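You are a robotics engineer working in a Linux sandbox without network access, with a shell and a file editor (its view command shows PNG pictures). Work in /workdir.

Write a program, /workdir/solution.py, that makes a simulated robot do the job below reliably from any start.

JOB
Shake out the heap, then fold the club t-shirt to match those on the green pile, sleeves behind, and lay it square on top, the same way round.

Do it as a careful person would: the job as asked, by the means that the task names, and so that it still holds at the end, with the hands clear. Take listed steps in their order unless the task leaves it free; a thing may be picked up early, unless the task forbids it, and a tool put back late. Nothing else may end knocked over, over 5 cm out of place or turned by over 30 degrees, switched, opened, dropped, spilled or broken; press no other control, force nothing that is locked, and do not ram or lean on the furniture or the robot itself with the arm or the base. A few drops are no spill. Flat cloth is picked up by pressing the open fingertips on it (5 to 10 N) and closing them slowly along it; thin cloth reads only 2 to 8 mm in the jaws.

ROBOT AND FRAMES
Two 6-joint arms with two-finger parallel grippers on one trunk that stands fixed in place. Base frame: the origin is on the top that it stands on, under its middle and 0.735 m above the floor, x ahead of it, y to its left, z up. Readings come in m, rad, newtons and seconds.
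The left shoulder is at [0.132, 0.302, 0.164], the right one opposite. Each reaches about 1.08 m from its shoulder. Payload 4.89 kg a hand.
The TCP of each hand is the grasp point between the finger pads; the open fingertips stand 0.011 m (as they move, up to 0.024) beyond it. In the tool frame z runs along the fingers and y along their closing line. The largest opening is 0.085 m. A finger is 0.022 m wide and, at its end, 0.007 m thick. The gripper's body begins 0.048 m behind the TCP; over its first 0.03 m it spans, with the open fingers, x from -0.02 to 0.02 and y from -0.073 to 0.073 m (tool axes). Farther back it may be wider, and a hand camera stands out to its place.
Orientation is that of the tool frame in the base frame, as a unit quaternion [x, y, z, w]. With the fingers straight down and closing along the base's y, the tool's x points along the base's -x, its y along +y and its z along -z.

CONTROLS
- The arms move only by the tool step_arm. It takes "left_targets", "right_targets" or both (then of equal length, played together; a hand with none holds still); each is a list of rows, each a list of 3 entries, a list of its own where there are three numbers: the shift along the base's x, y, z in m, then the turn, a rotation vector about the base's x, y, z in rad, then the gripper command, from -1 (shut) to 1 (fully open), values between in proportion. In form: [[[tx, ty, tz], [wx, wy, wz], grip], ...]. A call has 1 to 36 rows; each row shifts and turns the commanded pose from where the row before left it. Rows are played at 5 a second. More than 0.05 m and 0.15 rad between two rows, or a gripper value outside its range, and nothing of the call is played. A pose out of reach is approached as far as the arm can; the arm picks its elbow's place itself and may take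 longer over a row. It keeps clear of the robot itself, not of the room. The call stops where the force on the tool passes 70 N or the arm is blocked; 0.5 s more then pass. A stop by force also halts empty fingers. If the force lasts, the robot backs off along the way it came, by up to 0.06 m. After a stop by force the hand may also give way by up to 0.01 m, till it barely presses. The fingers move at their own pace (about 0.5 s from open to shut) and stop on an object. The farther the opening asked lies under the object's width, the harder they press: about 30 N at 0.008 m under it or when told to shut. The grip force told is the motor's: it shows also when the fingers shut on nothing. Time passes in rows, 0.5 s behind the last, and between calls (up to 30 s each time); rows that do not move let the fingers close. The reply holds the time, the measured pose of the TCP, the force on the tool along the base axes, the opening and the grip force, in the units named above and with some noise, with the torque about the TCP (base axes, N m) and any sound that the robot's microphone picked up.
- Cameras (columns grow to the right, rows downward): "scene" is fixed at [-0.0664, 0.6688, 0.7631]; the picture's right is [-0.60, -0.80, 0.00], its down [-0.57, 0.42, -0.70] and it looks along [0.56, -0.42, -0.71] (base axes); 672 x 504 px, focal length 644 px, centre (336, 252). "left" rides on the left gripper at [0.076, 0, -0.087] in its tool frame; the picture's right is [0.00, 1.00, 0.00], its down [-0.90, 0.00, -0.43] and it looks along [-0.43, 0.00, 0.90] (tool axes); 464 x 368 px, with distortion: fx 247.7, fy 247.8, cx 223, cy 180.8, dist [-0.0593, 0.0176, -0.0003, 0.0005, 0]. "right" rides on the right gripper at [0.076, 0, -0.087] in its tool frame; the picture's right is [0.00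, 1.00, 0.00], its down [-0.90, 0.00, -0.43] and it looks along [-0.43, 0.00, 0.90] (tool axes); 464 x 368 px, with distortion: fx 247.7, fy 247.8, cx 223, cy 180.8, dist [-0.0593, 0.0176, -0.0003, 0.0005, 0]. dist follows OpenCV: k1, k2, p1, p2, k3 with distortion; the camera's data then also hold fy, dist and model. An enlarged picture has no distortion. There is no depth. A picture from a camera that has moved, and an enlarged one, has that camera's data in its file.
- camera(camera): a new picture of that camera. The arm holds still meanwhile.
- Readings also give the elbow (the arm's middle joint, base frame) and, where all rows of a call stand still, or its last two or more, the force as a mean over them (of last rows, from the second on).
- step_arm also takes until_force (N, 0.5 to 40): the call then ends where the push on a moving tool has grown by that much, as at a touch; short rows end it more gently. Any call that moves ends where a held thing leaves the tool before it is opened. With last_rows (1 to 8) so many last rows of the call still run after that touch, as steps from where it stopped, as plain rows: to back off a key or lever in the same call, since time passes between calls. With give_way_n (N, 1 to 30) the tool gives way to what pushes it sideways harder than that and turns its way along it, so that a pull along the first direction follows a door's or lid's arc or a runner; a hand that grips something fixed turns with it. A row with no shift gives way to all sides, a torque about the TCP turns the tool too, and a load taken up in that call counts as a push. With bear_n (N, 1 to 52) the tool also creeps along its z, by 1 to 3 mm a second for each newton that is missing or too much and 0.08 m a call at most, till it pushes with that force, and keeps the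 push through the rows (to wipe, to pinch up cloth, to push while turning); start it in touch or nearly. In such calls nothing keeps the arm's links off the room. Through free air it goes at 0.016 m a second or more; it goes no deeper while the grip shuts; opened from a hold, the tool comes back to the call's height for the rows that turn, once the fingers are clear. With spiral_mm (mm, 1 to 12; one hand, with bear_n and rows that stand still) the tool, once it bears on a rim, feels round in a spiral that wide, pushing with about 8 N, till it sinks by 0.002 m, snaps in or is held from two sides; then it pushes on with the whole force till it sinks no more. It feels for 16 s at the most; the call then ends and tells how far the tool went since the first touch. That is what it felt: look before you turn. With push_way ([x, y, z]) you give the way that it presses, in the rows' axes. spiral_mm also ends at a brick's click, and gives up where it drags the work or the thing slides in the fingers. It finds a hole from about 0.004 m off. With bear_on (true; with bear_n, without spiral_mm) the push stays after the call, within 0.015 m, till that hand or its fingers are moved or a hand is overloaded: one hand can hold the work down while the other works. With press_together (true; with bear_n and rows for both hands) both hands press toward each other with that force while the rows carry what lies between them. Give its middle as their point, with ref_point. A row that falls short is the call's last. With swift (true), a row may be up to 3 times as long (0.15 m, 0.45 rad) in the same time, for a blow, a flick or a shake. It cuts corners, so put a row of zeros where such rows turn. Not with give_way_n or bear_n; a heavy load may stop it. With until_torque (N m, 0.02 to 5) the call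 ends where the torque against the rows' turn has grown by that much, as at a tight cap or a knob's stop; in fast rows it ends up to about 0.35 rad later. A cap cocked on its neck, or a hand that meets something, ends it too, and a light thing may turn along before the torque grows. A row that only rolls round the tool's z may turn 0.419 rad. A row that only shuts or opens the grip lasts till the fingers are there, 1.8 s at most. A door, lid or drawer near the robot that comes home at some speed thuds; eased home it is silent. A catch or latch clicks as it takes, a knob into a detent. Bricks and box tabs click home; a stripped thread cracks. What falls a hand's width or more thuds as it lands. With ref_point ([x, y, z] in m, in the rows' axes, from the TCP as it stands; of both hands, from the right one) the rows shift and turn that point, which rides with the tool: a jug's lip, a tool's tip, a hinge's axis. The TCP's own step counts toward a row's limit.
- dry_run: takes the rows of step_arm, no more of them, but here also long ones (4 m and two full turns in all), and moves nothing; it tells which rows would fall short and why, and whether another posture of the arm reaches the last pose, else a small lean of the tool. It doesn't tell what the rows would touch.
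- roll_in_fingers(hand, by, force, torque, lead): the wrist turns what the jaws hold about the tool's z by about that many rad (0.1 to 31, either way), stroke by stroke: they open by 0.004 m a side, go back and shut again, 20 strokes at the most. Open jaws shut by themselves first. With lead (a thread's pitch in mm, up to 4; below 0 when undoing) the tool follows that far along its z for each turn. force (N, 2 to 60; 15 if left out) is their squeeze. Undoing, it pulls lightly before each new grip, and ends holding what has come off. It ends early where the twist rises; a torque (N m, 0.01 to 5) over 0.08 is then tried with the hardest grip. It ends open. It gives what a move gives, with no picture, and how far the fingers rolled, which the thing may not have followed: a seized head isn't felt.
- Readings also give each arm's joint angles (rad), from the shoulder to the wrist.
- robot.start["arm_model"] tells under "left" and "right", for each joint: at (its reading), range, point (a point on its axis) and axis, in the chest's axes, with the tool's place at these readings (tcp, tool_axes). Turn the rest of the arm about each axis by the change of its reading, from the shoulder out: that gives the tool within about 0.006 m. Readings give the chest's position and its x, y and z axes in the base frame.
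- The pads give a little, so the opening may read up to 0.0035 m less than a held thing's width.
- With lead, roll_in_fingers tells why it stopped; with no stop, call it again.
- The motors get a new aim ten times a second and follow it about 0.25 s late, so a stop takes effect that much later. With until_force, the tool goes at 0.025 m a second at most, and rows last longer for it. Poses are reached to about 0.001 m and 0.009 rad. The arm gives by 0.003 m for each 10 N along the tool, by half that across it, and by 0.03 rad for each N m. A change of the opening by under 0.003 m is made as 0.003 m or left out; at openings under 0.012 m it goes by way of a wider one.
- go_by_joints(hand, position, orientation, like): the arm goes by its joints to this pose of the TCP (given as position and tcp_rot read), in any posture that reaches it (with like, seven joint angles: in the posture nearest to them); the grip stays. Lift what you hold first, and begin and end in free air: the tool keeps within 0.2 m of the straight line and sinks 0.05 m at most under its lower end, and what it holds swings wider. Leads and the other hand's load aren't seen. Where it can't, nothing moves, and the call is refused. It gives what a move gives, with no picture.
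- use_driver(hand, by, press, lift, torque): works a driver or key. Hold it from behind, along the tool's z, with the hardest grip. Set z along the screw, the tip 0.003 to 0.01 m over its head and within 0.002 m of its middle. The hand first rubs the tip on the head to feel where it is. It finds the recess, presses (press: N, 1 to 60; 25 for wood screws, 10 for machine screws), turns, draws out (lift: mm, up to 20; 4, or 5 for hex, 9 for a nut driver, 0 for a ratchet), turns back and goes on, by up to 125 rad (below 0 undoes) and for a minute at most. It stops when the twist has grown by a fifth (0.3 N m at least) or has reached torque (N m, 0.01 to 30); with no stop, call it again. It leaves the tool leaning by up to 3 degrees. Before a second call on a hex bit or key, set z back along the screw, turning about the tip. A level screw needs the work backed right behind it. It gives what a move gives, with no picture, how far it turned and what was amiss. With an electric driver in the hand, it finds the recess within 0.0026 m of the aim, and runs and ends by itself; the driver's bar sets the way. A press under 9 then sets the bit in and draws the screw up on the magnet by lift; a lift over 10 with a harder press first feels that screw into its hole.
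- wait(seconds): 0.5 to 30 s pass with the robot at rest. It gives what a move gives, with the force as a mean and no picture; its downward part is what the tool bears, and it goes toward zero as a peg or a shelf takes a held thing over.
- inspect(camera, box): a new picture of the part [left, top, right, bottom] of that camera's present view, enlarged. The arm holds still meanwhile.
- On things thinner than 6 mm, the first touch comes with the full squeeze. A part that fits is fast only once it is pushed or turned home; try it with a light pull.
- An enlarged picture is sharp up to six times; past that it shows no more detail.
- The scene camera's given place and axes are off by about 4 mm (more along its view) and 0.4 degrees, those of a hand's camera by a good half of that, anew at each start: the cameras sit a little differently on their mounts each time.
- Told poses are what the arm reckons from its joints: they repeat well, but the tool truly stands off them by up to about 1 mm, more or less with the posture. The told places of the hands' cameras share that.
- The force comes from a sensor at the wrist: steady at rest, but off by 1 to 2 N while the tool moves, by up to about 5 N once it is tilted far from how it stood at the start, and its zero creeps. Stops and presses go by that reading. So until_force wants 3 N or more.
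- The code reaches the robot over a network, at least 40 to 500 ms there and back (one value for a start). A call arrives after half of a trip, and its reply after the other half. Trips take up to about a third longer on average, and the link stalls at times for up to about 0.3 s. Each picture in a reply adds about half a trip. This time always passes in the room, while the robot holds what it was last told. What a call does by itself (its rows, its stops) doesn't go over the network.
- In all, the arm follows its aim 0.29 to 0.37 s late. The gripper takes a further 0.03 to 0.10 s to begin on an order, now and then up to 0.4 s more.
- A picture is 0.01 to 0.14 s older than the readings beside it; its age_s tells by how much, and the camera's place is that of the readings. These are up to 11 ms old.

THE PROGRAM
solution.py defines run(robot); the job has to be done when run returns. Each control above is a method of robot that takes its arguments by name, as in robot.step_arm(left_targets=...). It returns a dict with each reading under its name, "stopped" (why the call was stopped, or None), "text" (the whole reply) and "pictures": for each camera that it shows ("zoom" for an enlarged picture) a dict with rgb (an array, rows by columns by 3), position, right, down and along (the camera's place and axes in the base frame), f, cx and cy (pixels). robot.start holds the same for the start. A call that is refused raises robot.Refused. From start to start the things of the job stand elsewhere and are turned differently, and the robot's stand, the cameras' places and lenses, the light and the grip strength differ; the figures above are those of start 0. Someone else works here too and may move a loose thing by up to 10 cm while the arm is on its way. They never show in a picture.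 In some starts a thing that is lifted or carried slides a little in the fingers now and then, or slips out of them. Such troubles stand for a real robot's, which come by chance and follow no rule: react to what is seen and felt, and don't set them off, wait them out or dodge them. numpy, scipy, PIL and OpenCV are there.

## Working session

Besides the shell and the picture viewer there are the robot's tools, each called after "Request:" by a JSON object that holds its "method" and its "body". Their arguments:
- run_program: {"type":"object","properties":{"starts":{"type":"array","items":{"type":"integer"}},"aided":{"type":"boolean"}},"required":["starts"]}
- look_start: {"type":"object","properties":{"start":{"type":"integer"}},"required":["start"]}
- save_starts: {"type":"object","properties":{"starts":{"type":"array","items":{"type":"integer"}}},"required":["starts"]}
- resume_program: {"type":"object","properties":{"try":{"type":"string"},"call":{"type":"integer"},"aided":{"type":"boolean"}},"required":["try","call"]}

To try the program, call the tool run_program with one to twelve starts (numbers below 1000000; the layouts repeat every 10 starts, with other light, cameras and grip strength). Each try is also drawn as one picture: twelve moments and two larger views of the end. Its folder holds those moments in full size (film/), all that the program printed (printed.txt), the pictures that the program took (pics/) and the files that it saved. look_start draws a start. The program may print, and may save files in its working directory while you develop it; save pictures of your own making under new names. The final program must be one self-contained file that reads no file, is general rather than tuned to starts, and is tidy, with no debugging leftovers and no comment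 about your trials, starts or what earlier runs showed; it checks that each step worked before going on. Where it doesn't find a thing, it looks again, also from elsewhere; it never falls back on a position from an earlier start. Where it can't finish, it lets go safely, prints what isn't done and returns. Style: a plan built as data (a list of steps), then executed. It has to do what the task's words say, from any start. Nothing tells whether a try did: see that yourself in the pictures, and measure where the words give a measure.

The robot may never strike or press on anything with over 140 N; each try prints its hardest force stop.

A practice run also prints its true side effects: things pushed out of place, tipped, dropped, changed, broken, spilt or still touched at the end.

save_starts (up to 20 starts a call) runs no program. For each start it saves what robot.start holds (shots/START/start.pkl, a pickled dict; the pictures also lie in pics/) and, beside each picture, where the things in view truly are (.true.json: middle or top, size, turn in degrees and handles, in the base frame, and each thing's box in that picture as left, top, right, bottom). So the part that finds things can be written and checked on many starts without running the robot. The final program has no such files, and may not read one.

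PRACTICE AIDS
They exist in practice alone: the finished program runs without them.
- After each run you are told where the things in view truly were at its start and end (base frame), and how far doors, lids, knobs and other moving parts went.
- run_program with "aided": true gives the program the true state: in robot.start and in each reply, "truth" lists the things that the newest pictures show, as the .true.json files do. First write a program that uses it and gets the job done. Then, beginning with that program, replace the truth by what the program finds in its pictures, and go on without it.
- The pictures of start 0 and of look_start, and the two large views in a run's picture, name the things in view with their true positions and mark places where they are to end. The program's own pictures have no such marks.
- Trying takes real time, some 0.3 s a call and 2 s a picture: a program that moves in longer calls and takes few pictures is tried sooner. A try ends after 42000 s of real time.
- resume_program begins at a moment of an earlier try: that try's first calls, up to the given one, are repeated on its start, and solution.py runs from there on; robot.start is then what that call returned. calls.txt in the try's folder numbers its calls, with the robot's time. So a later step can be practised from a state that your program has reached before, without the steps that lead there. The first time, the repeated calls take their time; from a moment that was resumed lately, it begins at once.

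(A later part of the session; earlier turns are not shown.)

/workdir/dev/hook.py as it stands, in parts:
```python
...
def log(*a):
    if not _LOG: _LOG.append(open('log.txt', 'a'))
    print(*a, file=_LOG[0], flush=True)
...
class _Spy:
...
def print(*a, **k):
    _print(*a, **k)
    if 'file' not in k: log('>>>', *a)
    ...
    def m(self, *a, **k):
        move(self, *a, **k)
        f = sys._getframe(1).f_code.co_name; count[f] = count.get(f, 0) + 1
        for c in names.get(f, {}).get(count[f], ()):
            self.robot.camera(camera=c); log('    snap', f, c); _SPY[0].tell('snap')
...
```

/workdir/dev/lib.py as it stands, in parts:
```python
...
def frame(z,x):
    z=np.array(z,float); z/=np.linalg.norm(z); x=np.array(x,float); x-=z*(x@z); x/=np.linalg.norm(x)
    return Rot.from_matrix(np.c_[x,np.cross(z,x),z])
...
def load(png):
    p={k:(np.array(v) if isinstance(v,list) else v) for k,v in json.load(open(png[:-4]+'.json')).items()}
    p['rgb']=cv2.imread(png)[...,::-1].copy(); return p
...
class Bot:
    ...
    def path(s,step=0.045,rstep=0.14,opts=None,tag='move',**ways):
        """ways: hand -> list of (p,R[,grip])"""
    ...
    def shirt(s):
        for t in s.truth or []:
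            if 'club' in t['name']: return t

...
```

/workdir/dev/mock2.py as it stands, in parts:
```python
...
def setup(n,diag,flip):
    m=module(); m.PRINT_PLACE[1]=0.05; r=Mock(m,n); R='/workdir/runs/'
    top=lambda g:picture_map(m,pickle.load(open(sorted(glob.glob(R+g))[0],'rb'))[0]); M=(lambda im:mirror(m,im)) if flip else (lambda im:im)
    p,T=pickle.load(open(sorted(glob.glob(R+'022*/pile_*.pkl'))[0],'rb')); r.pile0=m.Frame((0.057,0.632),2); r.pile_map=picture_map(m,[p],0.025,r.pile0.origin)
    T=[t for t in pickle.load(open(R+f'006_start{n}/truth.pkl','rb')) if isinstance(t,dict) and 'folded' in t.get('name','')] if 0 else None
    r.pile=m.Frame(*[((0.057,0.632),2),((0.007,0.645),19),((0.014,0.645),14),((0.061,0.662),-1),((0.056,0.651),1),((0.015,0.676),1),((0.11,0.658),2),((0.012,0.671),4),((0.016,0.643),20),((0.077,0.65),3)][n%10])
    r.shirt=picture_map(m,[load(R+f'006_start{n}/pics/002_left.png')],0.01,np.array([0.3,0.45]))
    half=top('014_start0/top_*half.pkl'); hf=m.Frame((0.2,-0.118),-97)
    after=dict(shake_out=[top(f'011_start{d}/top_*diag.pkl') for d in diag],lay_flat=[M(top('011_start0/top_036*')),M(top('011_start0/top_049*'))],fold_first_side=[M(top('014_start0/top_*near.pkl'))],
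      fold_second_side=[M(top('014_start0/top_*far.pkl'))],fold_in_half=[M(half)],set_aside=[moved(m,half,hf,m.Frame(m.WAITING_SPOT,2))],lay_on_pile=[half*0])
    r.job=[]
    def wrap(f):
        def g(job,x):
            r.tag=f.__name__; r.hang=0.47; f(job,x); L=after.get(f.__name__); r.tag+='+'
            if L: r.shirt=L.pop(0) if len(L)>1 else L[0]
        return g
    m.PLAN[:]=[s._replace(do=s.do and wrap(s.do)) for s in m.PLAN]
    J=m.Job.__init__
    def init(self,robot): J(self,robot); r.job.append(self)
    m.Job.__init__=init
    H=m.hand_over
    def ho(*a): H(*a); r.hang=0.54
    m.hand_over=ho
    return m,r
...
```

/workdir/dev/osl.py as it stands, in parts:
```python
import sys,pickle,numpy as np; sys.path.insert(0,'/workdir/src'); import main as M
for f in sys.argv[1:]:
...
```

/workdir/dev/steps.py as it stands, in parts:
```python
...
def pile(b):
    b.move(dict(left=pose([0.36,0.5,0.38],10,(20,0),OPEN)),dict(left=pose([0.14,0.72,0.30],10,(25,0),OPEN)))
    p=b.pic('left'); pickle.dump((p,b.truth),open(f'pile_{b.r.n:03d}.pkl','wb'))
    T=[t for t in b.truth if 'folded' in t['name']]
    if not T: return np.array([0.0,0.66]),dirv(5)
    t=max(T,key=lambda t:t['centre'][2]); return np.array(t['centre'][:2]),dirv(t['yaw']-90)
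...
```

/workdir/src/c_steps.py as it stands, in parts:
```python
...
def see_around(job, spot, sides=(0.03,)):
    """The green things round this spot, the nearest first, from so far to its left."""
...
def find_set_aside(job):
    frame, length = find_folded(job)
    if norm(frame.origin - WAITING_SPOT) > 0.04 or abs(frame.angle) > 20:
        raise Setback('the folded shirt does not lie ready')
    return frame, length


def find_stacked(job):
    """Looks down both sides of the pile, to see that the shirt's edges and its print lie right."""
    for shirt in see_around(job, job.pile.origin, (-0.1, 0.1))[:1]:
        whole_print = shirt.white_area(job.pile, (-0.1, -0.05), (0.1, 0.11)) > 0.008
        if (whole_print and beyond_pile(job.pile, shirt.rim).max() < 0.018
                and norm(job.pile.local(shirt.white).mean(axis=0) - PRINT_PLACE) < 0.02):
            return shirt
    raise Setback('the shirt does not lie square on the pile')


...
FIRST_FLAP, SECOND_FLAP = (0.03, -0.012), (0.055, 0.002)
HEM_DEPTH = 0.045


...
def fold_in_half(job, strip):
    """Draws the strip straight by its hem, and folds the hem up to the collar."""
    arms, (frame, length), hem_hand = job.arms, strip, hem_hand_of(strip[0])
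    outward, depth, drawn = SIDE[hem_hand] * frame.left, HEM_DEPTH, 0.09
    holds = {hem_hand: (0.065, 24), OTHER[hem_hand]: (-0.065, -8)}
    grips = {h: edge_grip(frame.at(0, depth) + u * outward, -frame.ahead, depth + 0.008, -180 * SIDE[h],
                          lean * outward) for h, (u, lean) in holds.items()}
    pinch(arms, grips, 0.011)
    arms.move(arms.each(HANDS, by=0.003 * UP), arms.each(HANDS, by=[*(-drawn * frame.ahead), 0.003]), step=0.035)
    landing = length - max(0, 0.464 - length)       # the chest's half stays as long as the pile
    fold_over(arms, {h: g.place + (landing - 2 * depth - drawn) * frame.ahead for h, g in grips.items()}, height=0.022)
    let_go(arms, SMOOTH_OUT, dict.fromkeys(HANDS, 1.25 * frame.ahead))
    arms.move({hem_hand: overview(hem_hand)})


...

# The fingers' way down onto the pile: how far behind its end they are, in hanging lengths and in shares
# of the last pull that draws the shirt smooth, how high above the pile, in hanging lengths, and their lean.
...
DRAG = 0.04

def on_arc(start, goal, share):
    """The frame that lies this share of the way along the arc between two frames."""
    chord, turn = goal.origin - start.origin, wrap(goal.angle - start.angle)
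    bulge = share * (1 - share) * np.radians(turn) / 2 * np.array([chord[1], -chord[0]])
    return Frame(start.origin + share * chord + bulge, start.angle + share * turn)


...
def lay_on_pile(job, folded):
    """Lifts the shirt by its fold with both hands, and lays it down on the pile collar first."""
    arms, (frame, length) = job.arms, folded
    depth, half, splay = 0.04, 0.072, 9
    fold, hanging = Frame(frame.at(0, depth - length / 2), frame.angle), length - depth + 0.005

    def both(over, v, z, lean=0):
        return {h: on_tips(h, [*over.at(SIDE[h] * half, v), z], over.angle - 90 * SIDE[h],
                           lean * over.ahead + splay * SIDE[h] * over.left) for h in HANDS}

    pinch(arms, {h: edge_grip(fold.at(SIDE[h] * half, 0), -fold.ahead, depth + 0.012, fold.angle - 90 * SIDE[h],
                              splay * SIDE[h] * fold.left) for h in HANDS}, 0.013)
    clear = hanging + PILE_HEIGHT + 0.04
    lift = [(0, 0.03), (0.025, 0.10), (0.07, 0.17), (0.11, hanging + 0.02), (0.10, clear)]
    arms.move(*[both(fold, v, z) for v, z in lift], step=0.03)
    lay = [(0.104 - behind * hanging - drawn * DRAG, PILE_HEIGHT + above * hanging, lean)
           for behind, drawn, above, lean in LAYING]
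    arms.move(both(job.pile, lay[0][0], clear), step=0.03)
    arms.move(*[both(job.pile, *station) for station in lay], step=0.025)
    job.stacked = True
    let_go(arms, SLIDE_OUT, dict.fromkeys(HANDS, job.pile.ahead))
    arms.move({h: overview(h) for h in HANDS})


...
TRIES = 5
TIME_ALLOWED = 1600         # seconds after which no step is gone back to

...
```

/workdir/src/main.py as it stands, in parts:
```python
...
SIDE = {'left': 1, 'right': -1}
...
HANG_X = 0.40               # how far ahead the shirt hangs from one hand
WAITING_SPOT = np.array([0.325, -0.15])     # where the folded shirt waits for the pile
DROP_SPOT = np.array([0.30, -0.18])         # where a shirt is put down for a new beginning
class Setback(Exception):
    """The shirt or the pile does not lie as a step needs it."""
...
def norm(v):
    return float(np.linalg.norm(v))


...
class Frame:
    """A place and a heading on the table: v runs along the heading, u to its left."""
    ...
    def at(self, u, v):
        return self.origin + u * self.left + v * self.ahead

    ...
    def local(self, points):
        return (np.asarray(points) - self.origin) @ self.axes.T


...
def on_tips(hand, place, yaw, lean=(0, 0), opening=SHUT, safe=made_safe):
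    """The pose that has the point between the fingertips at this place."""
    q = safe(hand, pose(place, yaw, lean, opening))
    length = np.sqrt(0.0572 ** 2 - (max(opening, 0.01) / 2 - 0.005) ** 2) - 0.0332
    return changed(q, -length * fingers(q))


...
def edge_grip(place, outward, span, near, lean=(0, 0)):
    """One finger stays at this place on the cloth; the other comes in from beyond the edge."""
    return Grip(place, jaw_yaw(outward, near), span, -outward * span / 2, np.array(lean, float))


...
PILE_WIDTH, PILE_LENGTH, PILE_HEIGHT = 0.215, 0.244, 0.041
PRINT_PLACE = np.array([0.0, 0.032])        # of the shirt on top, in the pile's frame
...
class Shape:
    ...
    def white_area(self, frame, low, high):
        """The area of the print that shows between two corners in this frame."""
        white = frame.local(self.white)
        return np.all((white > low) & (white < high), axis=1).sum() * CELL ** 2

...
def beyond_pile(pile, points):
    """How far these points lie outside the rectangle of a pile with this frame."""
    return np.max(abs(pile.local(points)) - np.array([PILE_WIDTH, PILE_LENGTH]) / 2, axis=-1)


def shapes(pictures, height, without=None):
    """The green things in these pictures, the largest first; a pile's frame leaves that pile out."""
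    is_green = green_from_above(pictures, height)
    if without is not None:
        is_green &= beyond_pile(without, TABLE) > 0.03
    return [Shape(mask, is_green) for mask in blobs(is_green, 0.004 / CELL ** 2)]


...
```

View /workdir/m_park.png

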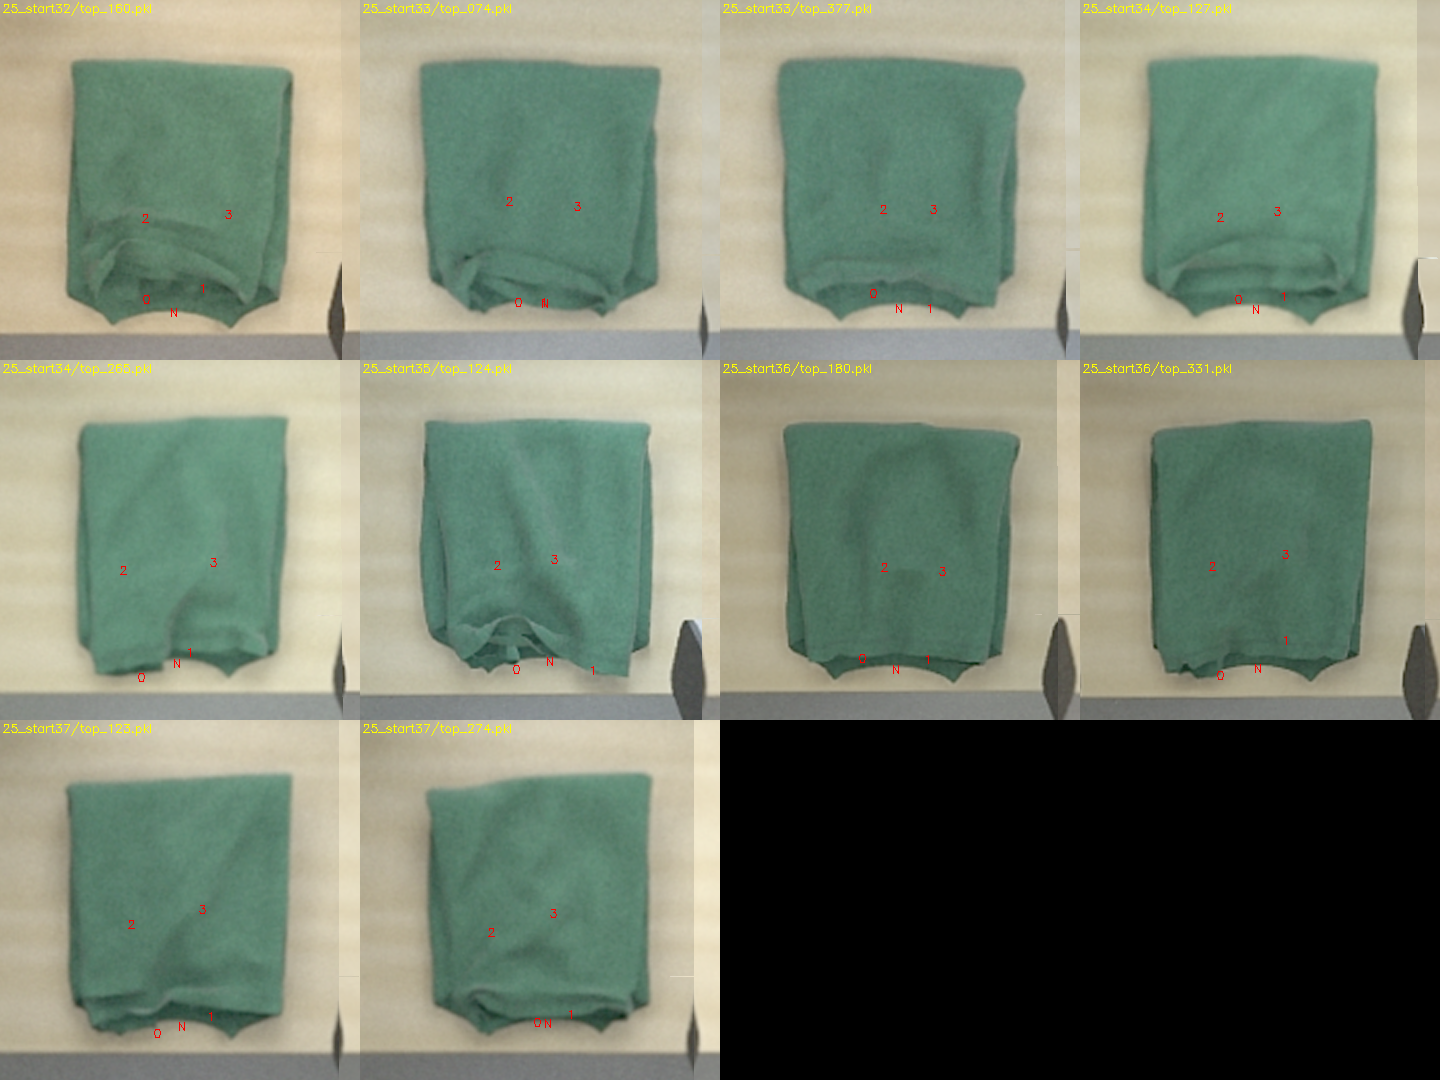

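View /workdir/m_strip.png

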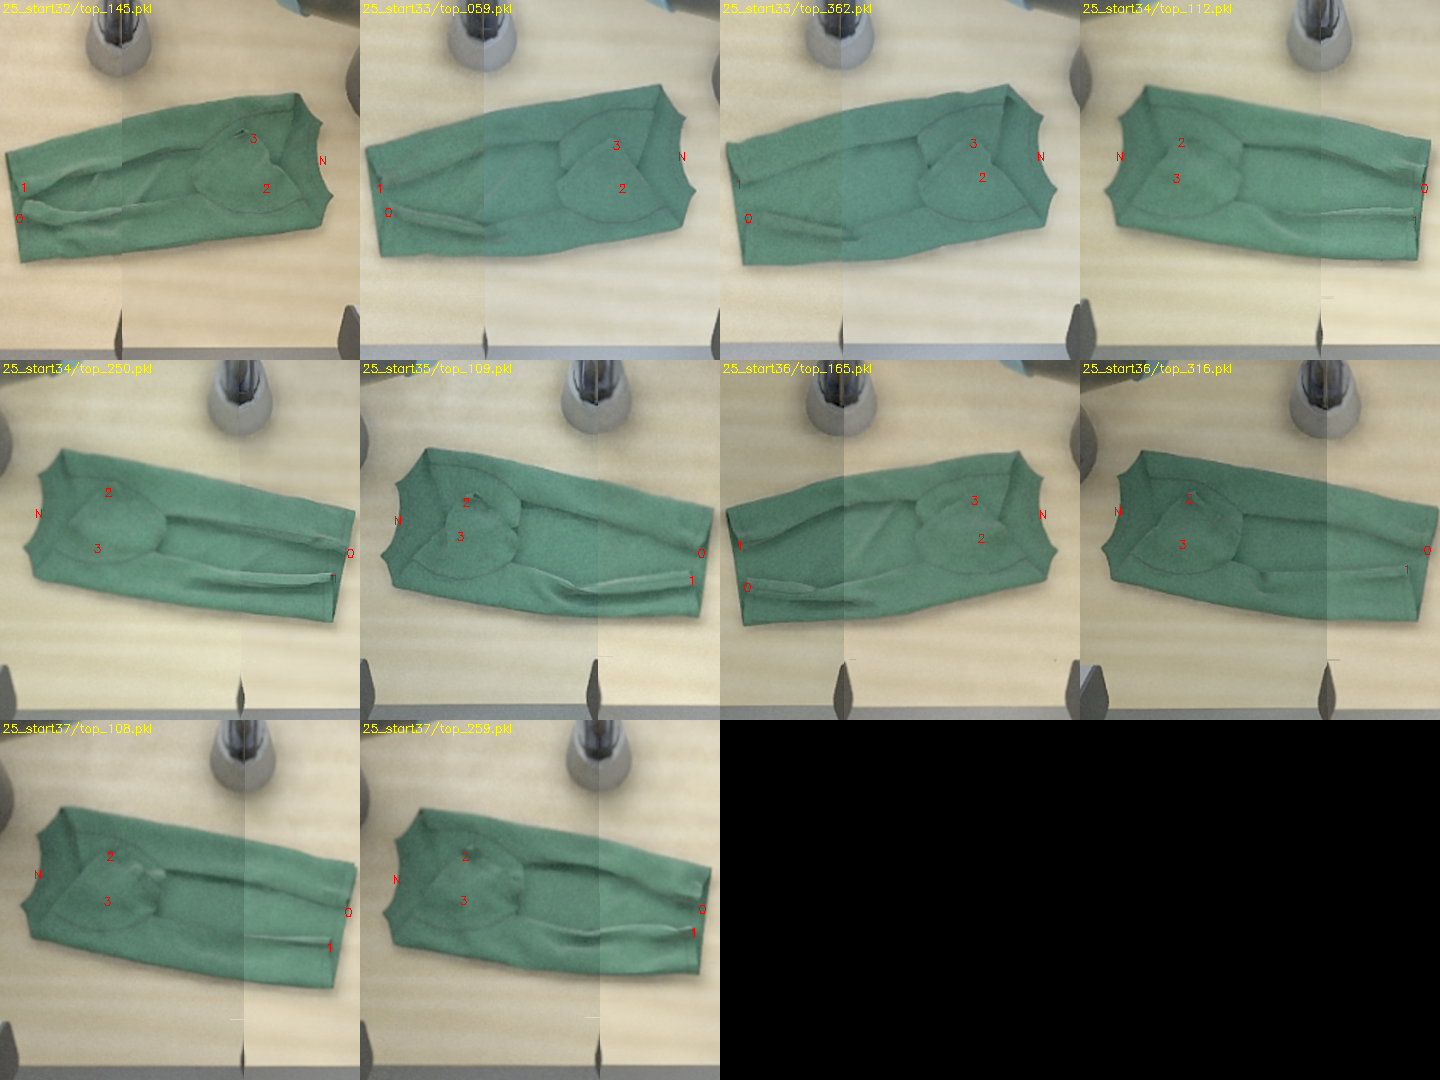

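```bash
cd /workdir; for r in runs/024_start* runs/025_start*; do echo == $r; python3 - $r <<'E'
import sys,re
L=open(sys.argv[1]+'/log.txt').read().split('\n')
last=None
for i,l in enumerate(L):
    if l.startswith('  = find_pile '):
        P=next((m for m in L[i+1:i+4] if m.startswith('    P')),'')
        last=(l[14:],P[16:])
    if l.startswith('  = lay_on_pile'):
        print(' before', *last)
        P=next((m for m in L[i+1:i+14] if m.startswith('    P')),'')
        print(' after ',P[16:])
E
done
```

```text
== runs/024_start26
 before c120 S([.349,.152],0.045,w109) F([.349,.151],-0.9) ('[.352,.151,.031]', 91.0)
 after  e ('[.353,.15,.031]', 91.0) ('[.347,.152,.01]', 90.0)
== runs/024_start27
 before c139 S([.352,.153],0.045,w96) F([.351,.15],-0.7) ('[.354,.151,.031]', 91.0)
 after  e ('[.355,.15,.031]', 92.0) ('[.348,.153,.01]', 90.0)
== runs/024_start28
 before c127 S([.352,.152],0.046,w94) F([.353,.15],0.9) ('[.352,.152,.031]', 92.0)
 after  e ('[.353,.153,.031]', 91.0) ('[.347,.156,.01]', 89.0)
== runs/024_start29
 before c99 S([.352,.152],0.045,w102) F([.352,.15],0.4) ('[.353,.15,.031]', 92.0) ('[.346,.153,.01]', 90.0)
 after  e ('[.354,.151,.031]', 91.0) ('[.347,.153,.01]', 89.0)
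== runs/024_start30
 before c153 S([.351,.152],0.045,w96) F([.351,.151],0.9) ('[.353,.152,.031]', 92.0) ('[.346,.154,.01]', 90.0)
 after  e ('[.355,.152,.031]', 91.0) ('[.348,.155,.01]', 89.0)
== runs/024_start31
 before c101 S([.347,.149],0.047,w101) F([.348,.148],0.5) ('[.351,.151,.031]', 92.0)
 after  e ('[.353,.15,.031]', 92.0) ('[.345,.153,.01]', 90.0)
== runs/025_start32
 before c174 S([.35,.149],0.045,w111) F([.35,.147],0.4) ('[.352,.151,.031]', 92.0)
 after  e ('[.353,.152,.031]', 91.0) ('[.346,.155,.01]', 89.0)
== runs/025_start33
 before c88 S([.351,.152],0.046,w96) F([.351,.151],0.8) ('[.353,.151,.031]', 92.0) ('[.347,.154,.01]', 90.0)
 after  e ('[.353,.151,.031]', 92.0) ('[.347,.154,.01]', 90.0)
 before c385 S([.348,.153],0.046,w97) F([.349,.152],-0.8) ('[.351,.152,.031]', 90.0) ('[.344,.154,.01]', 90.0)
 after  e ('[.351,.151,.031]', 90.0) ('[.345,.154,.01]', 89.0)
== runs/025_start34
 before c141 S([.351,.149],0.046,w100) F([.351,.148],0.7) ('[.355,.151,.031]', 92.0)
 after  e ('[.357,.15,.031]', 92.0) ('[.349,.153,.01]', 89.0)
== runs/025_start35
 before c138 S([.349,.151],0.045,w103) F([.35,.15],0.5) ('[.352,.151,.031]', 92.0) ('[.346,.154,.01]', 89.0)
 after  e ('[.353,.151,.031]', 92.0) ('[.346,.154,.01]', 89.0)
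== runs/025_start36
 before c194 S([.352,.154],0.044,w106) F([.351,.156],3.2) ('[.352,.151,.031]', 91.0) ('[.346,.154,.01]', 89.0)
 after  e ('[.353,.152,.031]', 91.0) ('[.347,.155,.01]', 89.0)
 before c339 S([.352,.154],0.044,w105) F([.352,.151],-1.6) ('[.353,.151,.031]', 90.0) ('[.347,.153,.01]', 89.0)
 after  e ('[.354,.151,.031]', 90.0) ('[.347,.153,.01]', 89.0)
== runs/025_start37
 before c137 S([.349,.15],0.046,w107) F([.35,.149],0.4) ('[.353,.151,.031]', 92.0)
 after  e ('[.354,.151,.031]', 92.0) ('[.347,.154,.01]', 90.0)
 before c282 S([.347,.151],0.046,w107) F([.347,.149],-0.8) ('[.35,.151,.031]', 91.0)
 after  e ('[.352,.151,.031]', 90.0) ('[.343,.153,.01]', 90.0)
```

```bash
cd /workdir; grep -n "find_set_aside c91" -A 16 runs/025_start33/log.txt | cut -c1-230; grep -n "find_set_aside c140" -A 16 runs/025_start37/log.txt | cut -c1-230
```

```text
183:  = find_set_aside c91 (F([.325,-.152],-0.6) .227) 
184-    T find_set_aside [[.435,-.172,.005],[.435,-.148,.005],[.339,-.181,.005],[.344,-.117,.009]] [.436,-.148,.002] .28 .04
185-[c92 2262s 245.9] 16r  l:[.226,-.076,.033][-91,0,9] F[-.3,-.2,1.0] o0.0524 r:[.226,-.226,.034][90,4,-5] F[-.1,.6,2.1] o0.0512
186-[c93 2324s 248.9] 8r bear_n  l:[.251,-.077,.032][-91,0,9] F[-2.4,.3,7.4] o0.0076 r:[.25,-.225,.033][90,3,-5] F[-2.6,.4,7.3] o0.0067
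187-  = pinch c93  
188-    T pinch [[.435,-.174,.005],[.435,-.149,.005],[.34,-.182,.005],[.345,-.117,.009]] [.437,-.148,.002] .26 .04
189-[c94 2387s 252.0] 12r  l:[.351,-.076,.294][-91,0,9] F[-.4,-.7,-.7] o0.0076 r:[.351,-.228,.294][89,0,-9] F[.8,.4,-.3] o0.0064
190-[c95 2438s 255.1] 11r  l:[.228,.224,.296][-89,15,6] F[-.4,-1.1,-.5] o0.0076 r:[.224,.073,.297][91,0,-9] F[.4,.3,-.3] o0.0064
191-[c96 2527s 259.4] 18r  l:[.477,.228,.062][-89,68,10] F[-2.7,-.6,.4] o0.0073 r:[.479,.078,.061][91,68,-8] F[2.0,1.8,2.0] o0.0059
192-[c97 2555s 261.9] 9r  l:[.527,.229,.182][-89,67,10] F[-2.0,.3,-.5] o0.0305 r:[.529,.079,.181][91,68,-8] F[2.4,1.6,1.7] o0.03
193-[c98 2558s 265.3] 13r  l:[.414,.171,.386][0,34,0] F[-.4,.0,-.6] o0.0851 r:[.413,-.17,.386][0,34,-1] F[1.9,.8,1.1] o0.0851
194-  = lay_on_pile c98  
195-    T lay_on_pile [[.257,.057,.046],[.254,.204,.05],[.336,.131,.059],[.337,.193,.049]] [.237,.173,.043] .31 .073
196-    P lay_on_pile ('[.353,.151,.031]', 92.0) ('[.347,.154,.01]', 90.0)
197-variant 0.04
198-[c99 2560s 267.2] 6r  l:[.485,.051,.305][0,35,0] F[-1.4,.2,-.4] o0.0851 r:[.414,-.42,.384][0,35,0] F[2.4,1.2,.8] o0.0851
199-[c101 2562s 269.0] 5r  l:[.485,.252,.305][0,34,0] F[-.8,-.3,-.7] o0.0851
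274:  = find_set_aside c140 (F([.319,-.15],0.0) .232) 
275-    T find_set_aside [[.442,-.171,.003],[.426,-.12,.004],[.339,-.196,.013],[.325,-.129,.013]] [.435,-.149,.002] .27 .034
276-[c141 4018s 420.1] 16r  l:[.217,-.075,.034][-90,0,9] F[-.1,-1.1,.3] o0.0515 r:[.219,-.223,.034][90,4,-4] F[.0,.5,1.7] o0.0515
277-[c142 4101s 423.4] 8r bear_n  l:[.243,-.075,.032][-90,0,9] F[-2.7,-1.2,7.9] o0.0072 r:[.245,-.223,.033][90,4,-4] F[-3.3,.2,8.9] o0.0068
278-  = pinch c142  
279-    T pinch [[.444,-.169,.003],[.428,-.113,.004],[.341,-.194,.014],[.327,-.126,.013]] [.437,-.146,.002] .24 .034
280-[c143 4187s 427.0] 13r  l:[.343,-.074,.298][-90,0,9] F[.0,-1.7,-.9] o0.0072 r:[.343,-.226,.299][90,0,-9] F[.7,1.2,-.5] o0.0065
281-[c144 4257s 430.3] 11r  l:[.223,.223,.3][-90,15,6] F[-.1,-2.2,-1.3] o0.0072 r:[.217,.072,.301][90,0,-9] F[.4,.6,.0] o0.0065
282-[c145 4376s 435.0] 18r  l:[.476,.224,.061][-90,68,9] F[-1.5,-2.8,-1.4] o0.0068 r:[.477,.074,.062][90,68,-9] F[-1.9,4.2,-.7] o0.0047
283-[c146 4425s 437.9] 9r  l:[.526,.225,.181][-90,68,9] F[-.5,-2.8,-1.3] o0.0299 r:[.526,.074,.182][90,68,-9] F[-.8,3.7,-2.6] o0.0299
284-[c147 4428s 441.6] 13r  l:[.413,.17,.385][0,34,0] F[-.3,-2.4,-1.0] o0.0853 r:[.413,-.169,.385][0,34,0] F[-.6,2.5,-1.7] o0.0853
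285-  = lay_on_pile c147  
286-    T lay_on_pile [[.274,.089,.048],[.261,.191,.048],[.311,.114,.048],[.325,.178,.053]] [.231,.171,.042] .3 .074
287-    P lay_on_pile ('[.354,.151,.031]', 92.0) ('[.347,.154,.01]', 90.0)
288-variant 0.04
289-[c148 4430s 443.8] 6r  l:[.483,.049,.305][0,35,0] F[-.6,-1.8,-1.5] o0.0853 r:[.414,-.421,.386][0,34,0] F[-1.3,2.6,-1.5] o0.0853
290-[c150 4433s 446.3] 5r  l:[.483,.249,.305][0,35,0] F[-.7,-2.2,-1.1] o0.0853
```

```bash
cd /workdir; for s in 32 33 34 35 36 37; do echo == $s; grep -E "^>>>|^  = (shake_out|lay_flat|draw_taut|fold_first_side|take_off|take_lowest)" runs/025_start$s/log.txt | sed -e 's/^  = //' -e 's/>>> //' | cut -c1-70 | tr '\n' '|' | sed -e 's/take_lowest c[0-9]* /L/g' -e 's/draw_taut c[0-9]* /T/g' -e 's/Cannot turn it over and fold one side in yet: the shirt does not/NOT/g' -e 's/Cannot lay the shirt flat yet: no side of the shirt lies open./NOSIDE/g' -e 's/Failed to lay the shirt flat: /F:/g'; echo; done; python3 dev/res.py 025 flat 7 230
```

```text
== 32
L.437 |L.454 |L.478 |L.522 |T.555 |shake_out c37  |T.42 |lay_flat c48  |NOT lie f|T.422 |lay_flat c61  |NOT lie f|NOSIDE|L.469 |L.496 |T.571 |shake_out c87  |T.399 |lay_flat c98  |NOT lie f|T.416 |lay_flat c111  |NOT lie o|T.408 |lay_flat c124  |fold_first_side c135  |Cannot see that it lies square yet: FORCED.|take_off c206  |L.428 |L.498 |T.554 |shake_out c244  |F:the fingers closed on nothing.|NOSIDE|L.482 |L.499 |T.552 |shake_out c275  |NOSIDE|L.542 |T.574 |L.561 |T.601 |shake_out c301  |T.375 |lay_flat c312  |NOT lie f|T.408 |lay_flat c325  |NOT lie o|T.404 |lay_flat c338  |NOT lie o|Not done: turn it over and fold one side in; fold the other side in; f|
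== 33
L.468 |L.506 |T.551 |shake_out c27  |T.413 |lay_flat c38  |fold_first_side c49  |Cannot see that it lies square yet: FORCED.|take_off c120  |L.393 |L.478 |L.537 |T.597 |shake_out c157  |T.382 |lay_flat c168  |NOT lie f|T.376 |lay_flat c181  |NOT lie f|T.381 |lay_flat c194  |NOT lie f|T.369 |F:the hands did not have a side of the shi|NOSIDE|L.452 |L.504 |T.518 |L.478 |L.512 |T.548 |shake_out c244  |T.349 |F:the hands did not have a side of the shi|NOSIDE|L.334 |L.484 |L.552 |T.583 |shake_out c285  |T.419 |lay_flat c296  |NOT lie f|NOSIDE|L.527 |T.596 |shake_out c317  |T.417 |lay_flat c328  |NOT lie o|T.417 |lay_flat c341  |fold_first_side c352  |The shirt lies folded on the pile.|
== 34
L.428 |L.512 |T.557 |shake_out c27  |NOSIDE|L.469 |L.481 |L.474 |L.492 |T.541 |shake_out c61  |NOSIDE|L.562 |T.588 |shake_out c80  |T.404 |lay_flat c91  |fold_first_side c102  |Cannot see that it lies square yet: FORCED.|take_off c173  |L.362 |L.503 |T.582 |shake_out c205  |T.418 |lay_flat c216  |NOT lie f|T.399 |lay_flat c229  |fold_first_side c240  |Cannot slide the pile out yet: the shirt is not folded square.|Cannot set it aside yet: the shirt is not folded square.|take_off c269  |L.351 |L.526 |T.596 |shake_out c295  |T.343 |F:the hands did not have a side of the shi|NOSIDE|L.23 |L.572 |T.601 |shake_out c331  |F:the cloth slipped from the fingers.|NOSIDE|Not done: lay the shirt flat; turn it over and fold one side in; fold |
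== 35
L.471 |L.552 |T.601 |shake_out c27  |T.38 |lay_flat c38  |NOT lie o|NOSIDE|L.481 |L.552 |T.602 |shake_out c64  |T.383 |lay_flat c75  |NOT lie o|T.411 |lay_flat c88  |fold_first_side c99  |Cannot see that it lies square yet: FORCED.|take_off c176  |L.341 |L.469 |L.484 |L.521 |T.576 |shake_out c218  |T.4 |lay_flat c229  |NOT lie f|T.419 |lay_flat c242  |NOT lie f|NOSIDE|L.555 |T.564 |L.574 |T.594 |shake_out c270  |T.367 |F:the hands did not have a side of the shi|NOSIDE|L.446 |L.529 |T.598 |shake_out c306  |T.364 |F:the hands did not have a side of the shi|NOSIDE|L.379 |Failed to shake out the heap: the cloth slipped from the fingers.|L.507 |T.595 |shake_out c363  |NOSIDE|Not done: lay the shirt flat; turn it over and fold one side in; fold |
== 36
L.421 |L.505 |T.559 |shake_out c27  |NOSIDE|L.549 |T.575 |L.556 |T.594 |shake_out c53  |T.385 |lay_flat c64  |NOT lie f|NOSIDE|Failed to shake out the heap: the lowest corner was not caught.|L.294 |L.554 |T.6 |shake_out c120  |T.415 |lay_flat c131  |NOT lie o|T.413 |lay_flat c144  |fold_first_side c155  |Cannot see that it lies square yet: FORCED.|take_off c226  |L.439 |L.53 |T.591 |shake_out c258  |T.41 |lay_flat c269  |NOT lie f|T.41 |lay_flat c282  |NOT lie o|T.416 |lay_flat c295  |fold_first_side c306  |The shirt lies folded on the pile.|
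== 37
L.463 |L.529 |T.597 |shake_out c27  |T.371 |F:the hands did not have a side of the shi|NOSIDE|L.475 |L.53 |T.585 |shake_out c63  |T.405 |lay_flat c74  |NOT lie f|T.41 |lay_flat c87  |fold_first_side c98  |Cannot see that it lies square yet: FORCED.|take_off c175  |L.183 |L.492 |T.545 |shake_out c207  |NOSIDE|L.542 |T.585 |shake_out c227  |T.39 |lay_flat c238  |fold_first_side c249  |Cannot see that it lies square yet: the shirt does not lie square on t|take_off c314  |L.437 |L.542 |T.602 |shake_out c346  |T.375 |lay_flat c357  |NOT lie f|Not done: turn it over and fold one side in; fold the other side in; f|
```

View /workdir/m.png

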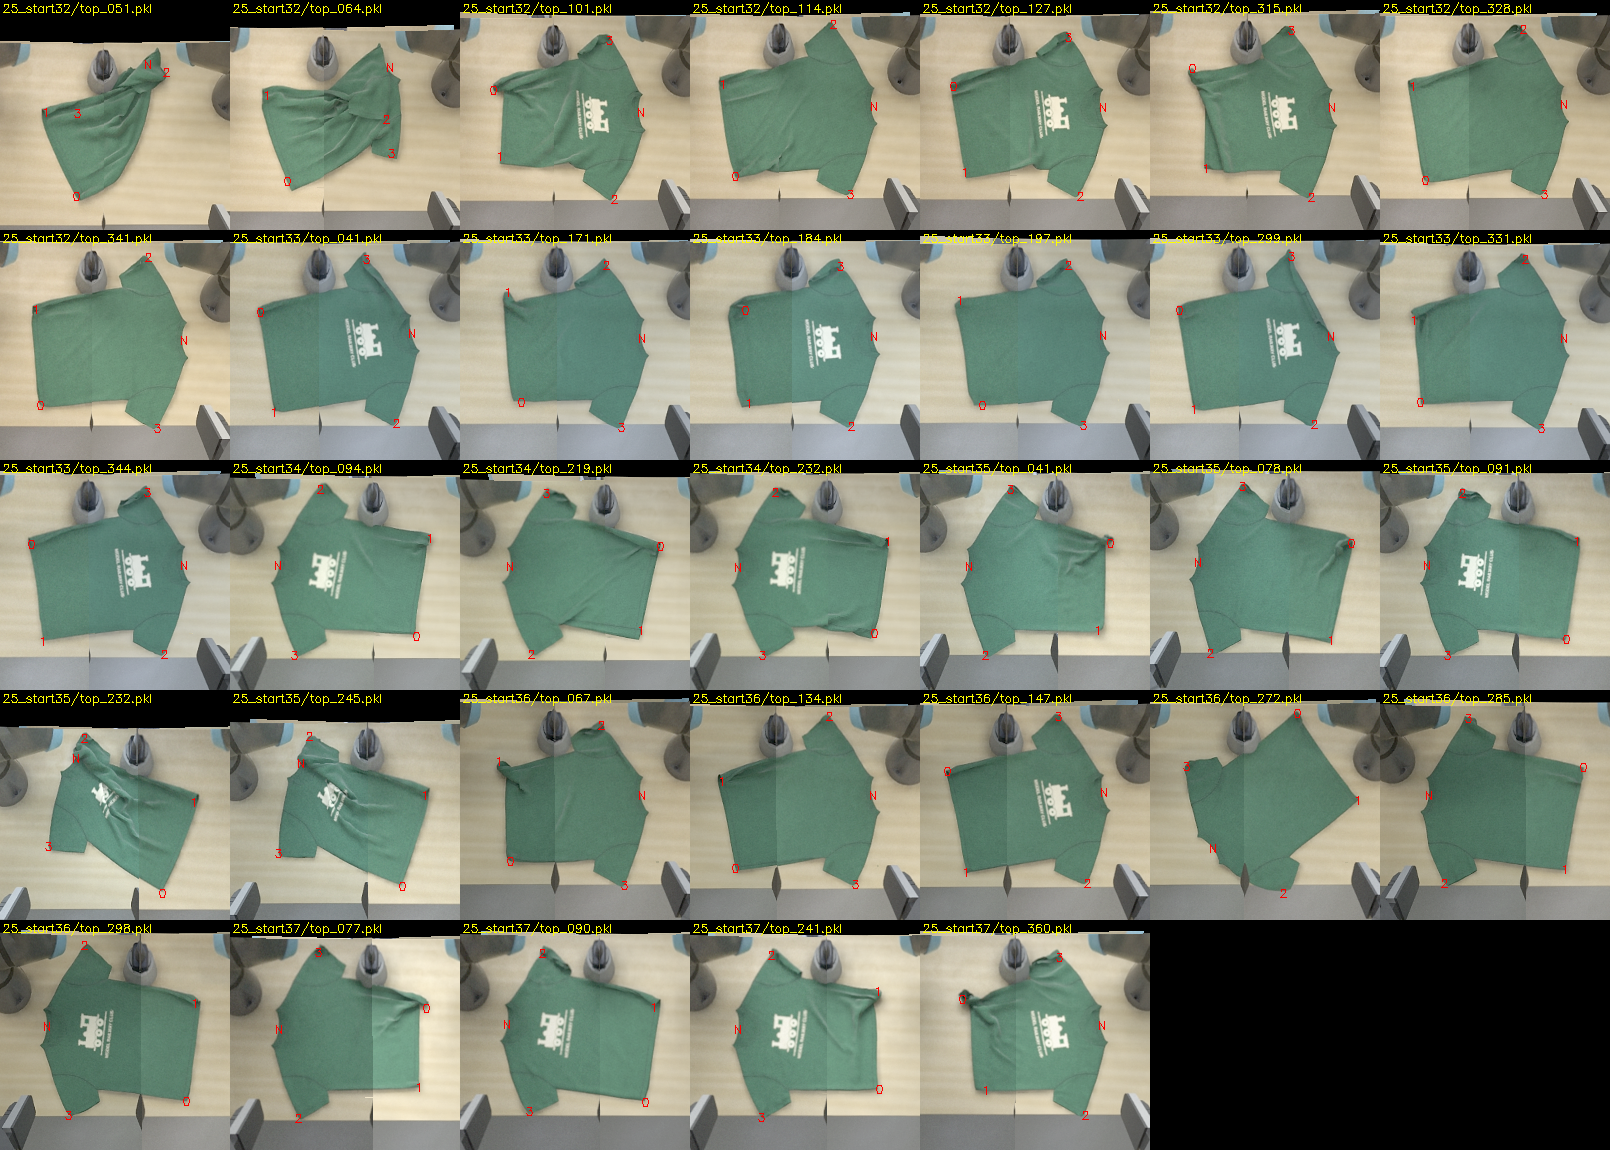

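```bash
cd /workdir; cat dev/build.sh; cat > /tmp/chk.py <<'E'
import sys,glob,re,pickle,numpy as np
sys.path.insert(0,'/workdir/src'); import main as M
for y in (-0.15,-0.135,-0.125,-0.12,-0.115):
    for x in (0.317,0.327):
        fold=M.Frame((x-0.116+0.04,y),0); out=[]
        for h in M.HANDS:
            g=M.edge_grip(fold.at(M.SIDE[h]*0.072,0),-fold.ahead,0.052,-90*M.SIDE[h],9*M.SIDE[h]*fold.left)
            out.append(np.round(M.on_tips(h,[*(g.place-g.pull),0.013],g.yaw,g.lean,g.span)[4:6],1))
        print(y,x,out)
for d in sorted(glob.glob('/workdir/runs/02[345]_start*')):
    L=open(d+'/log.txt').read(); F=sorted(glob.glob(d+'/pile_*.pkl'))
    for m in re.finditer(r'= lay_on_pile c(\d+)',L):
        f=next((f for f in F if int(f[-7:-4])>int(m.group(1))),None)
        if not f: continue
        fr=re.findall(r'= find_pile c\d+ S\S+ F\(\[(\S+?),(\S+?)\],(\S+?)\)',L[:m.start()])[-1]
        fr=M.Frame([float(fr[0]),float(fr[1])],float(fr[2]))
        P,T=pickle.load(open(f,'rb'))
        s=sorted(M.shapes(P,0.05),key=lambda s:M.norm(s.centre-fr.origin))[0]
        uv=fr.local(s.rim); w=fr.local(s.white)
        sh=[t for t in T if 'club' in t['name']][0]
        print(f[-24:],'u',np.round([uv[:,0].min()*1e3,uv[:,0].max()*1e3]),'w',round(np.ptp(uv[:,0])*1e3),'v',np.round([uv[:,1].min()*1e3,uv[:,1].max()*1e3]),'print',np.round(w.mean(0)*1e3),'neck',np.round(fr.local(sh['neck'][:2])*1e3),'area',round(s.area,4))
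E
python3 /tmp/chk.py
```

```text
#!/bin/bash
# build.sh            -> final form in solution.py
# build.sh dev [code] -> with the logging hook (and extra code)
cd /workdir; cat src/a_head.py src/b_sight.py src/c_steps.py > src/main.py
if [ "$1" = dev ]; then cat src/main.py dev/hook.py > solution.py; echo "$2" >> solution.py; else cp src/main.py solution.py; fi
python3 -m py_compile solution.py && wc -l solution.py
-0.15 0.317 [array([0., 9.]), array([ 4.1, -3.7])]
-0.15 0.327 [array([0., 9.]), array([ 3.1, -5.2])]
-0.135 0.317 [array([0., 9.]), array([ 2.2, -5.9])]
-0.135 0.327 [array([0., 9.]), array([ 1.3, -7.4])]
-0.125 0.317 [array([0., 9.]), array([ 1. , -7.5])]
-0.125 0.327 [array([0., 9.]), array([ 0.1, -8.9])]
-0.12 0.317 [array([0., 9.]), array([ 0.4, -8.4])]
-0.12 0.327 [array([0., 9.]), array([-0., -9.])]
-0.115 0.317 [array([0., 9.]), array([-0., -9.])]
-0.115 0.327 [array([0., 9.]), array([-0., -9.])]
023_start20/pile_113.pkl u [-134.  124.] w 258 v [-121.  131.] print [10. 28.] neck [  27. -118.] area 0.0561
023_start21/pile_119.pkl u [-120.  124.] w 244 v [-112.  129.] print [ 7. 36.] neck [  8. -94.] area 0.052
023_start22/pile_113.pkl u [-113.  113.] w 226 v [-117.  129.] print [ 2. 34.] neck [ -2. -95.] area 0.0514
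023_start23/pile_113.pkl u [-130.  111.] w 241 v [-115.  132.] print [ 5. 44.] neck [ 14. -91.] area 0.0521
023_start24/pile_187.pkl u [-120.  130.] w 250 v [-117.  131.] print [-4. 38.] neck [ -6. -96.] area 0.0531
023_start25/pile_132.pkl u [-120.  136.] w 256 v [-115.  127.] print [ 6. 31.] neck [ 19. -97.] area 0.0556
024_start26/pile_134.pkl u [-120.  116.] w 236 v [-112.  128.] print [-10.  36.] neck [  4. -94.] area 0.0518
024_start27/pile_153.pkl u [-115.  120.] w 234 v [-124.  123.] print [ 0. 26.] neck [ 11. -96.] area 0.0517
024_start28/pile_141.pkl u [-113.  111.] w 224 v [-102.  128.] print [-3. 52.] neck [  7. -89.] area 0.0476
024_start29/pile_113.pkl u [-111.  116.] w 227 v [-112.  124.] print [-3. 38.] neck [ 14. -88.] area 0.0495
024_start30/pile_167.pkl u [-114.  112.] w 227 v [-120.  122.] print [ 3. 33.] neck [ 19. -94.] area 0.0499
024_start31/pile_115.pkl u [-123.  111.] w 234 v [-126.  122.] print [-4. 31.] neck [   4. -107.] area 0.0525
025_start32/pile_188.pkl u [-111.  108.] w 218 v [-124.  124.] print [ 3. 28.] neck [   8. -123.] area 0.0481
025_start33/pile_102.pkl u [-122.  124.] w 246 v [-129.  124.] print [ 9. 39.] neck [  24. -114.] area 0.0543
025_start33/pile_399.pkl u [-111.  117.] w 228 v [-126.  126.] print [ 7. 28.] neck [   9. -110.] area 0.0526
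025_start34/pile_155.pkl u [-105.  109.] w 215 v [-122.  124.] print [ 5. 30.] neck [  12. -119.] area 0.0495
025_start35/pile_152.pkl u [-102.  123.] w 225 v [-126.  123.] print [11. 35.] neck [  24. -117.] area 0.0508
025_start36/pile_208.pkl u [-112.  123.] w 235 v [-124.  123.] print [ 4. 28.] neck [  10. -125.] area 0.0516
025_start36/pile_353.pkl u [-102.  105.] w 208 v [-116.  127.] print [ 2. 32.] neck [   4. -119.] area 0.0469
025_start37/pile_151.pkl u [-117.  116.] w 232 v [-120.  124.] print [ 4. 30.] neck [  23. -119.] area 0.0499
025_start37/pile_296.pkl u [-152.  110.] w 262 v [-112.  120.] print [ 7. 28.] neck [  15. -120.] area 0.0528
```

```bash
cd /workdir; mkdir -p dev/src_025 && cp src/*.py dev/src_025/; python3 - <<'E'
import re
p='src/a_head.py'; s=open(p).read()
s=s.replace("WAITING_SPOT = np.array([0.325, -0.15])     #","WAITING_SPOT = np.array([0.325, -0.12])     #")
open(p,'w').write(s)
p='src/c_steps.py'; s=open(p).read()
s=s.replace("norm(frame.origin - WAITING_SPOT) > 0.04 or","norm(frame.origin - WAITING_SPOT) > 0.025 or")
old=s[s.index("    for shirt in see_around(job, job.pile.origin, (-0.1, 0.1))[:1]:"):s.index("    raise Setback('the shirt does not lie square on the pile')")]
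new='''    for shirt in see_around(job, job.pile.origin, (-0.1, 0.1))[:1]:
        width = np.ptp(job.pile.local(shirt.rim)[:, 0])
        flush = width < PILE_WIDTH + 0.025 and beyond_pile(job.pile, shirt.rim).max() < 0.018
        whole_print = shirt.white_area(job.pile, (-0.1, -0.05), (0.1, 0.11)) > 0.008
        if flush and whole_print and norm(job.pile.local(shirt.white).mean(axis=0) - PRINT_PLACE) < 0.02:
            return shirt
'''
s=s.replace(old,new)
s=s.replace("HEM_DEPTH = 0.045\n","HEM_DEPTH = 0.045           # how much of the hem the fingers take for the last fold\nSTRIP_LENGTH = 0.464        # of the shirt with its sides in, where it lies smooth\n")
s=s.replace("landing = length - max(0, 0.464 - length)       # the chest's half stays as long as the pile","landing = length - max(0, STRIP_LENGTH - length)        # the chest's half stays as long as the pile")
old=s[s.index("# The fingers' way down onto the pile"):s.index("def on_arc")]
new='''# The fingers' way down onto the pile, as (behind, pull, above, lean): they are so many hanging lengths
# and so much of the pull that draws the shirt smooth from their goal, and so many lengths above the pile.
LAYING = [(1, 0.04, 1.05, 0), (0.9, 0.04, 0.92, 8), (0.65, 0.04, 0.74, 22), (0.39, 0.036, 0.49, 40),
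          (0.11, 0.02, 0.225, 58), (0, 0, 0.06, 68)]


'''
s=s.replace(old,new)
s=s.replace('''    lay = [(0.104 - behind * hanging - drawn * DRAG, PILE_HEIGHT + above * hanging, lean)
           for behind, drawn, above, lean in LAYING]''','''    lay = [(0.104 - behind * hanging - pull, PILE_HEIGHT + above * hanging, lean)
           for behind, pull, above, lean in LAYING]''')
s=s.replace("TIME_ALLOWED = 1600 ","TIME_ALLOWED = 2400 ")
open(p,'w').write(s)
E
dev/build.sh dev ""; awk 'length>120{print FILENAME": "FNR": "length}' src/main.py; python3 dev/mock2.py 0 0 0 2>&1 | tail -8; python3 dev/mock2.py 1 3 1 2>&1 | tail -5
```

```text
1259 solution.py
src/main.py: 937: 123
src/main.py: 977: 124
MOCK shake_out near {'left.cam-shoulder': 0.022} l:[-.075,.21,.04] r:[.314,-.222,.04]
Cannot turn it over and fold one side in yet: the shirt does not lie flat.
MOCK lay_on_pile near {'right.w2-upper': 0.024} l:[.217,-.042,.033] r:[.225,-.192,.033]
MOCK lay_on_pile near {'right.w2-upper': 0.024} l:[.243,-.04,.033] r:[.251,-.19,.033]
The shirt lies folded on the pile.
real 18 calls 139
sim time 326.7999999999999
MOCK lay_on_pile near {'right.w2-upper': 0.024} l:[.217,-.042,.033] r:[.225,-.192,.033]
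MOCK lay_on_pile near {'right.w2-upper': 0.024} l:[.243,-.04,.033] r:[.251,-.19,.033]
The shirt lies folded on the pile.
real 18 calls 140
sim time 322.79999999999995
```

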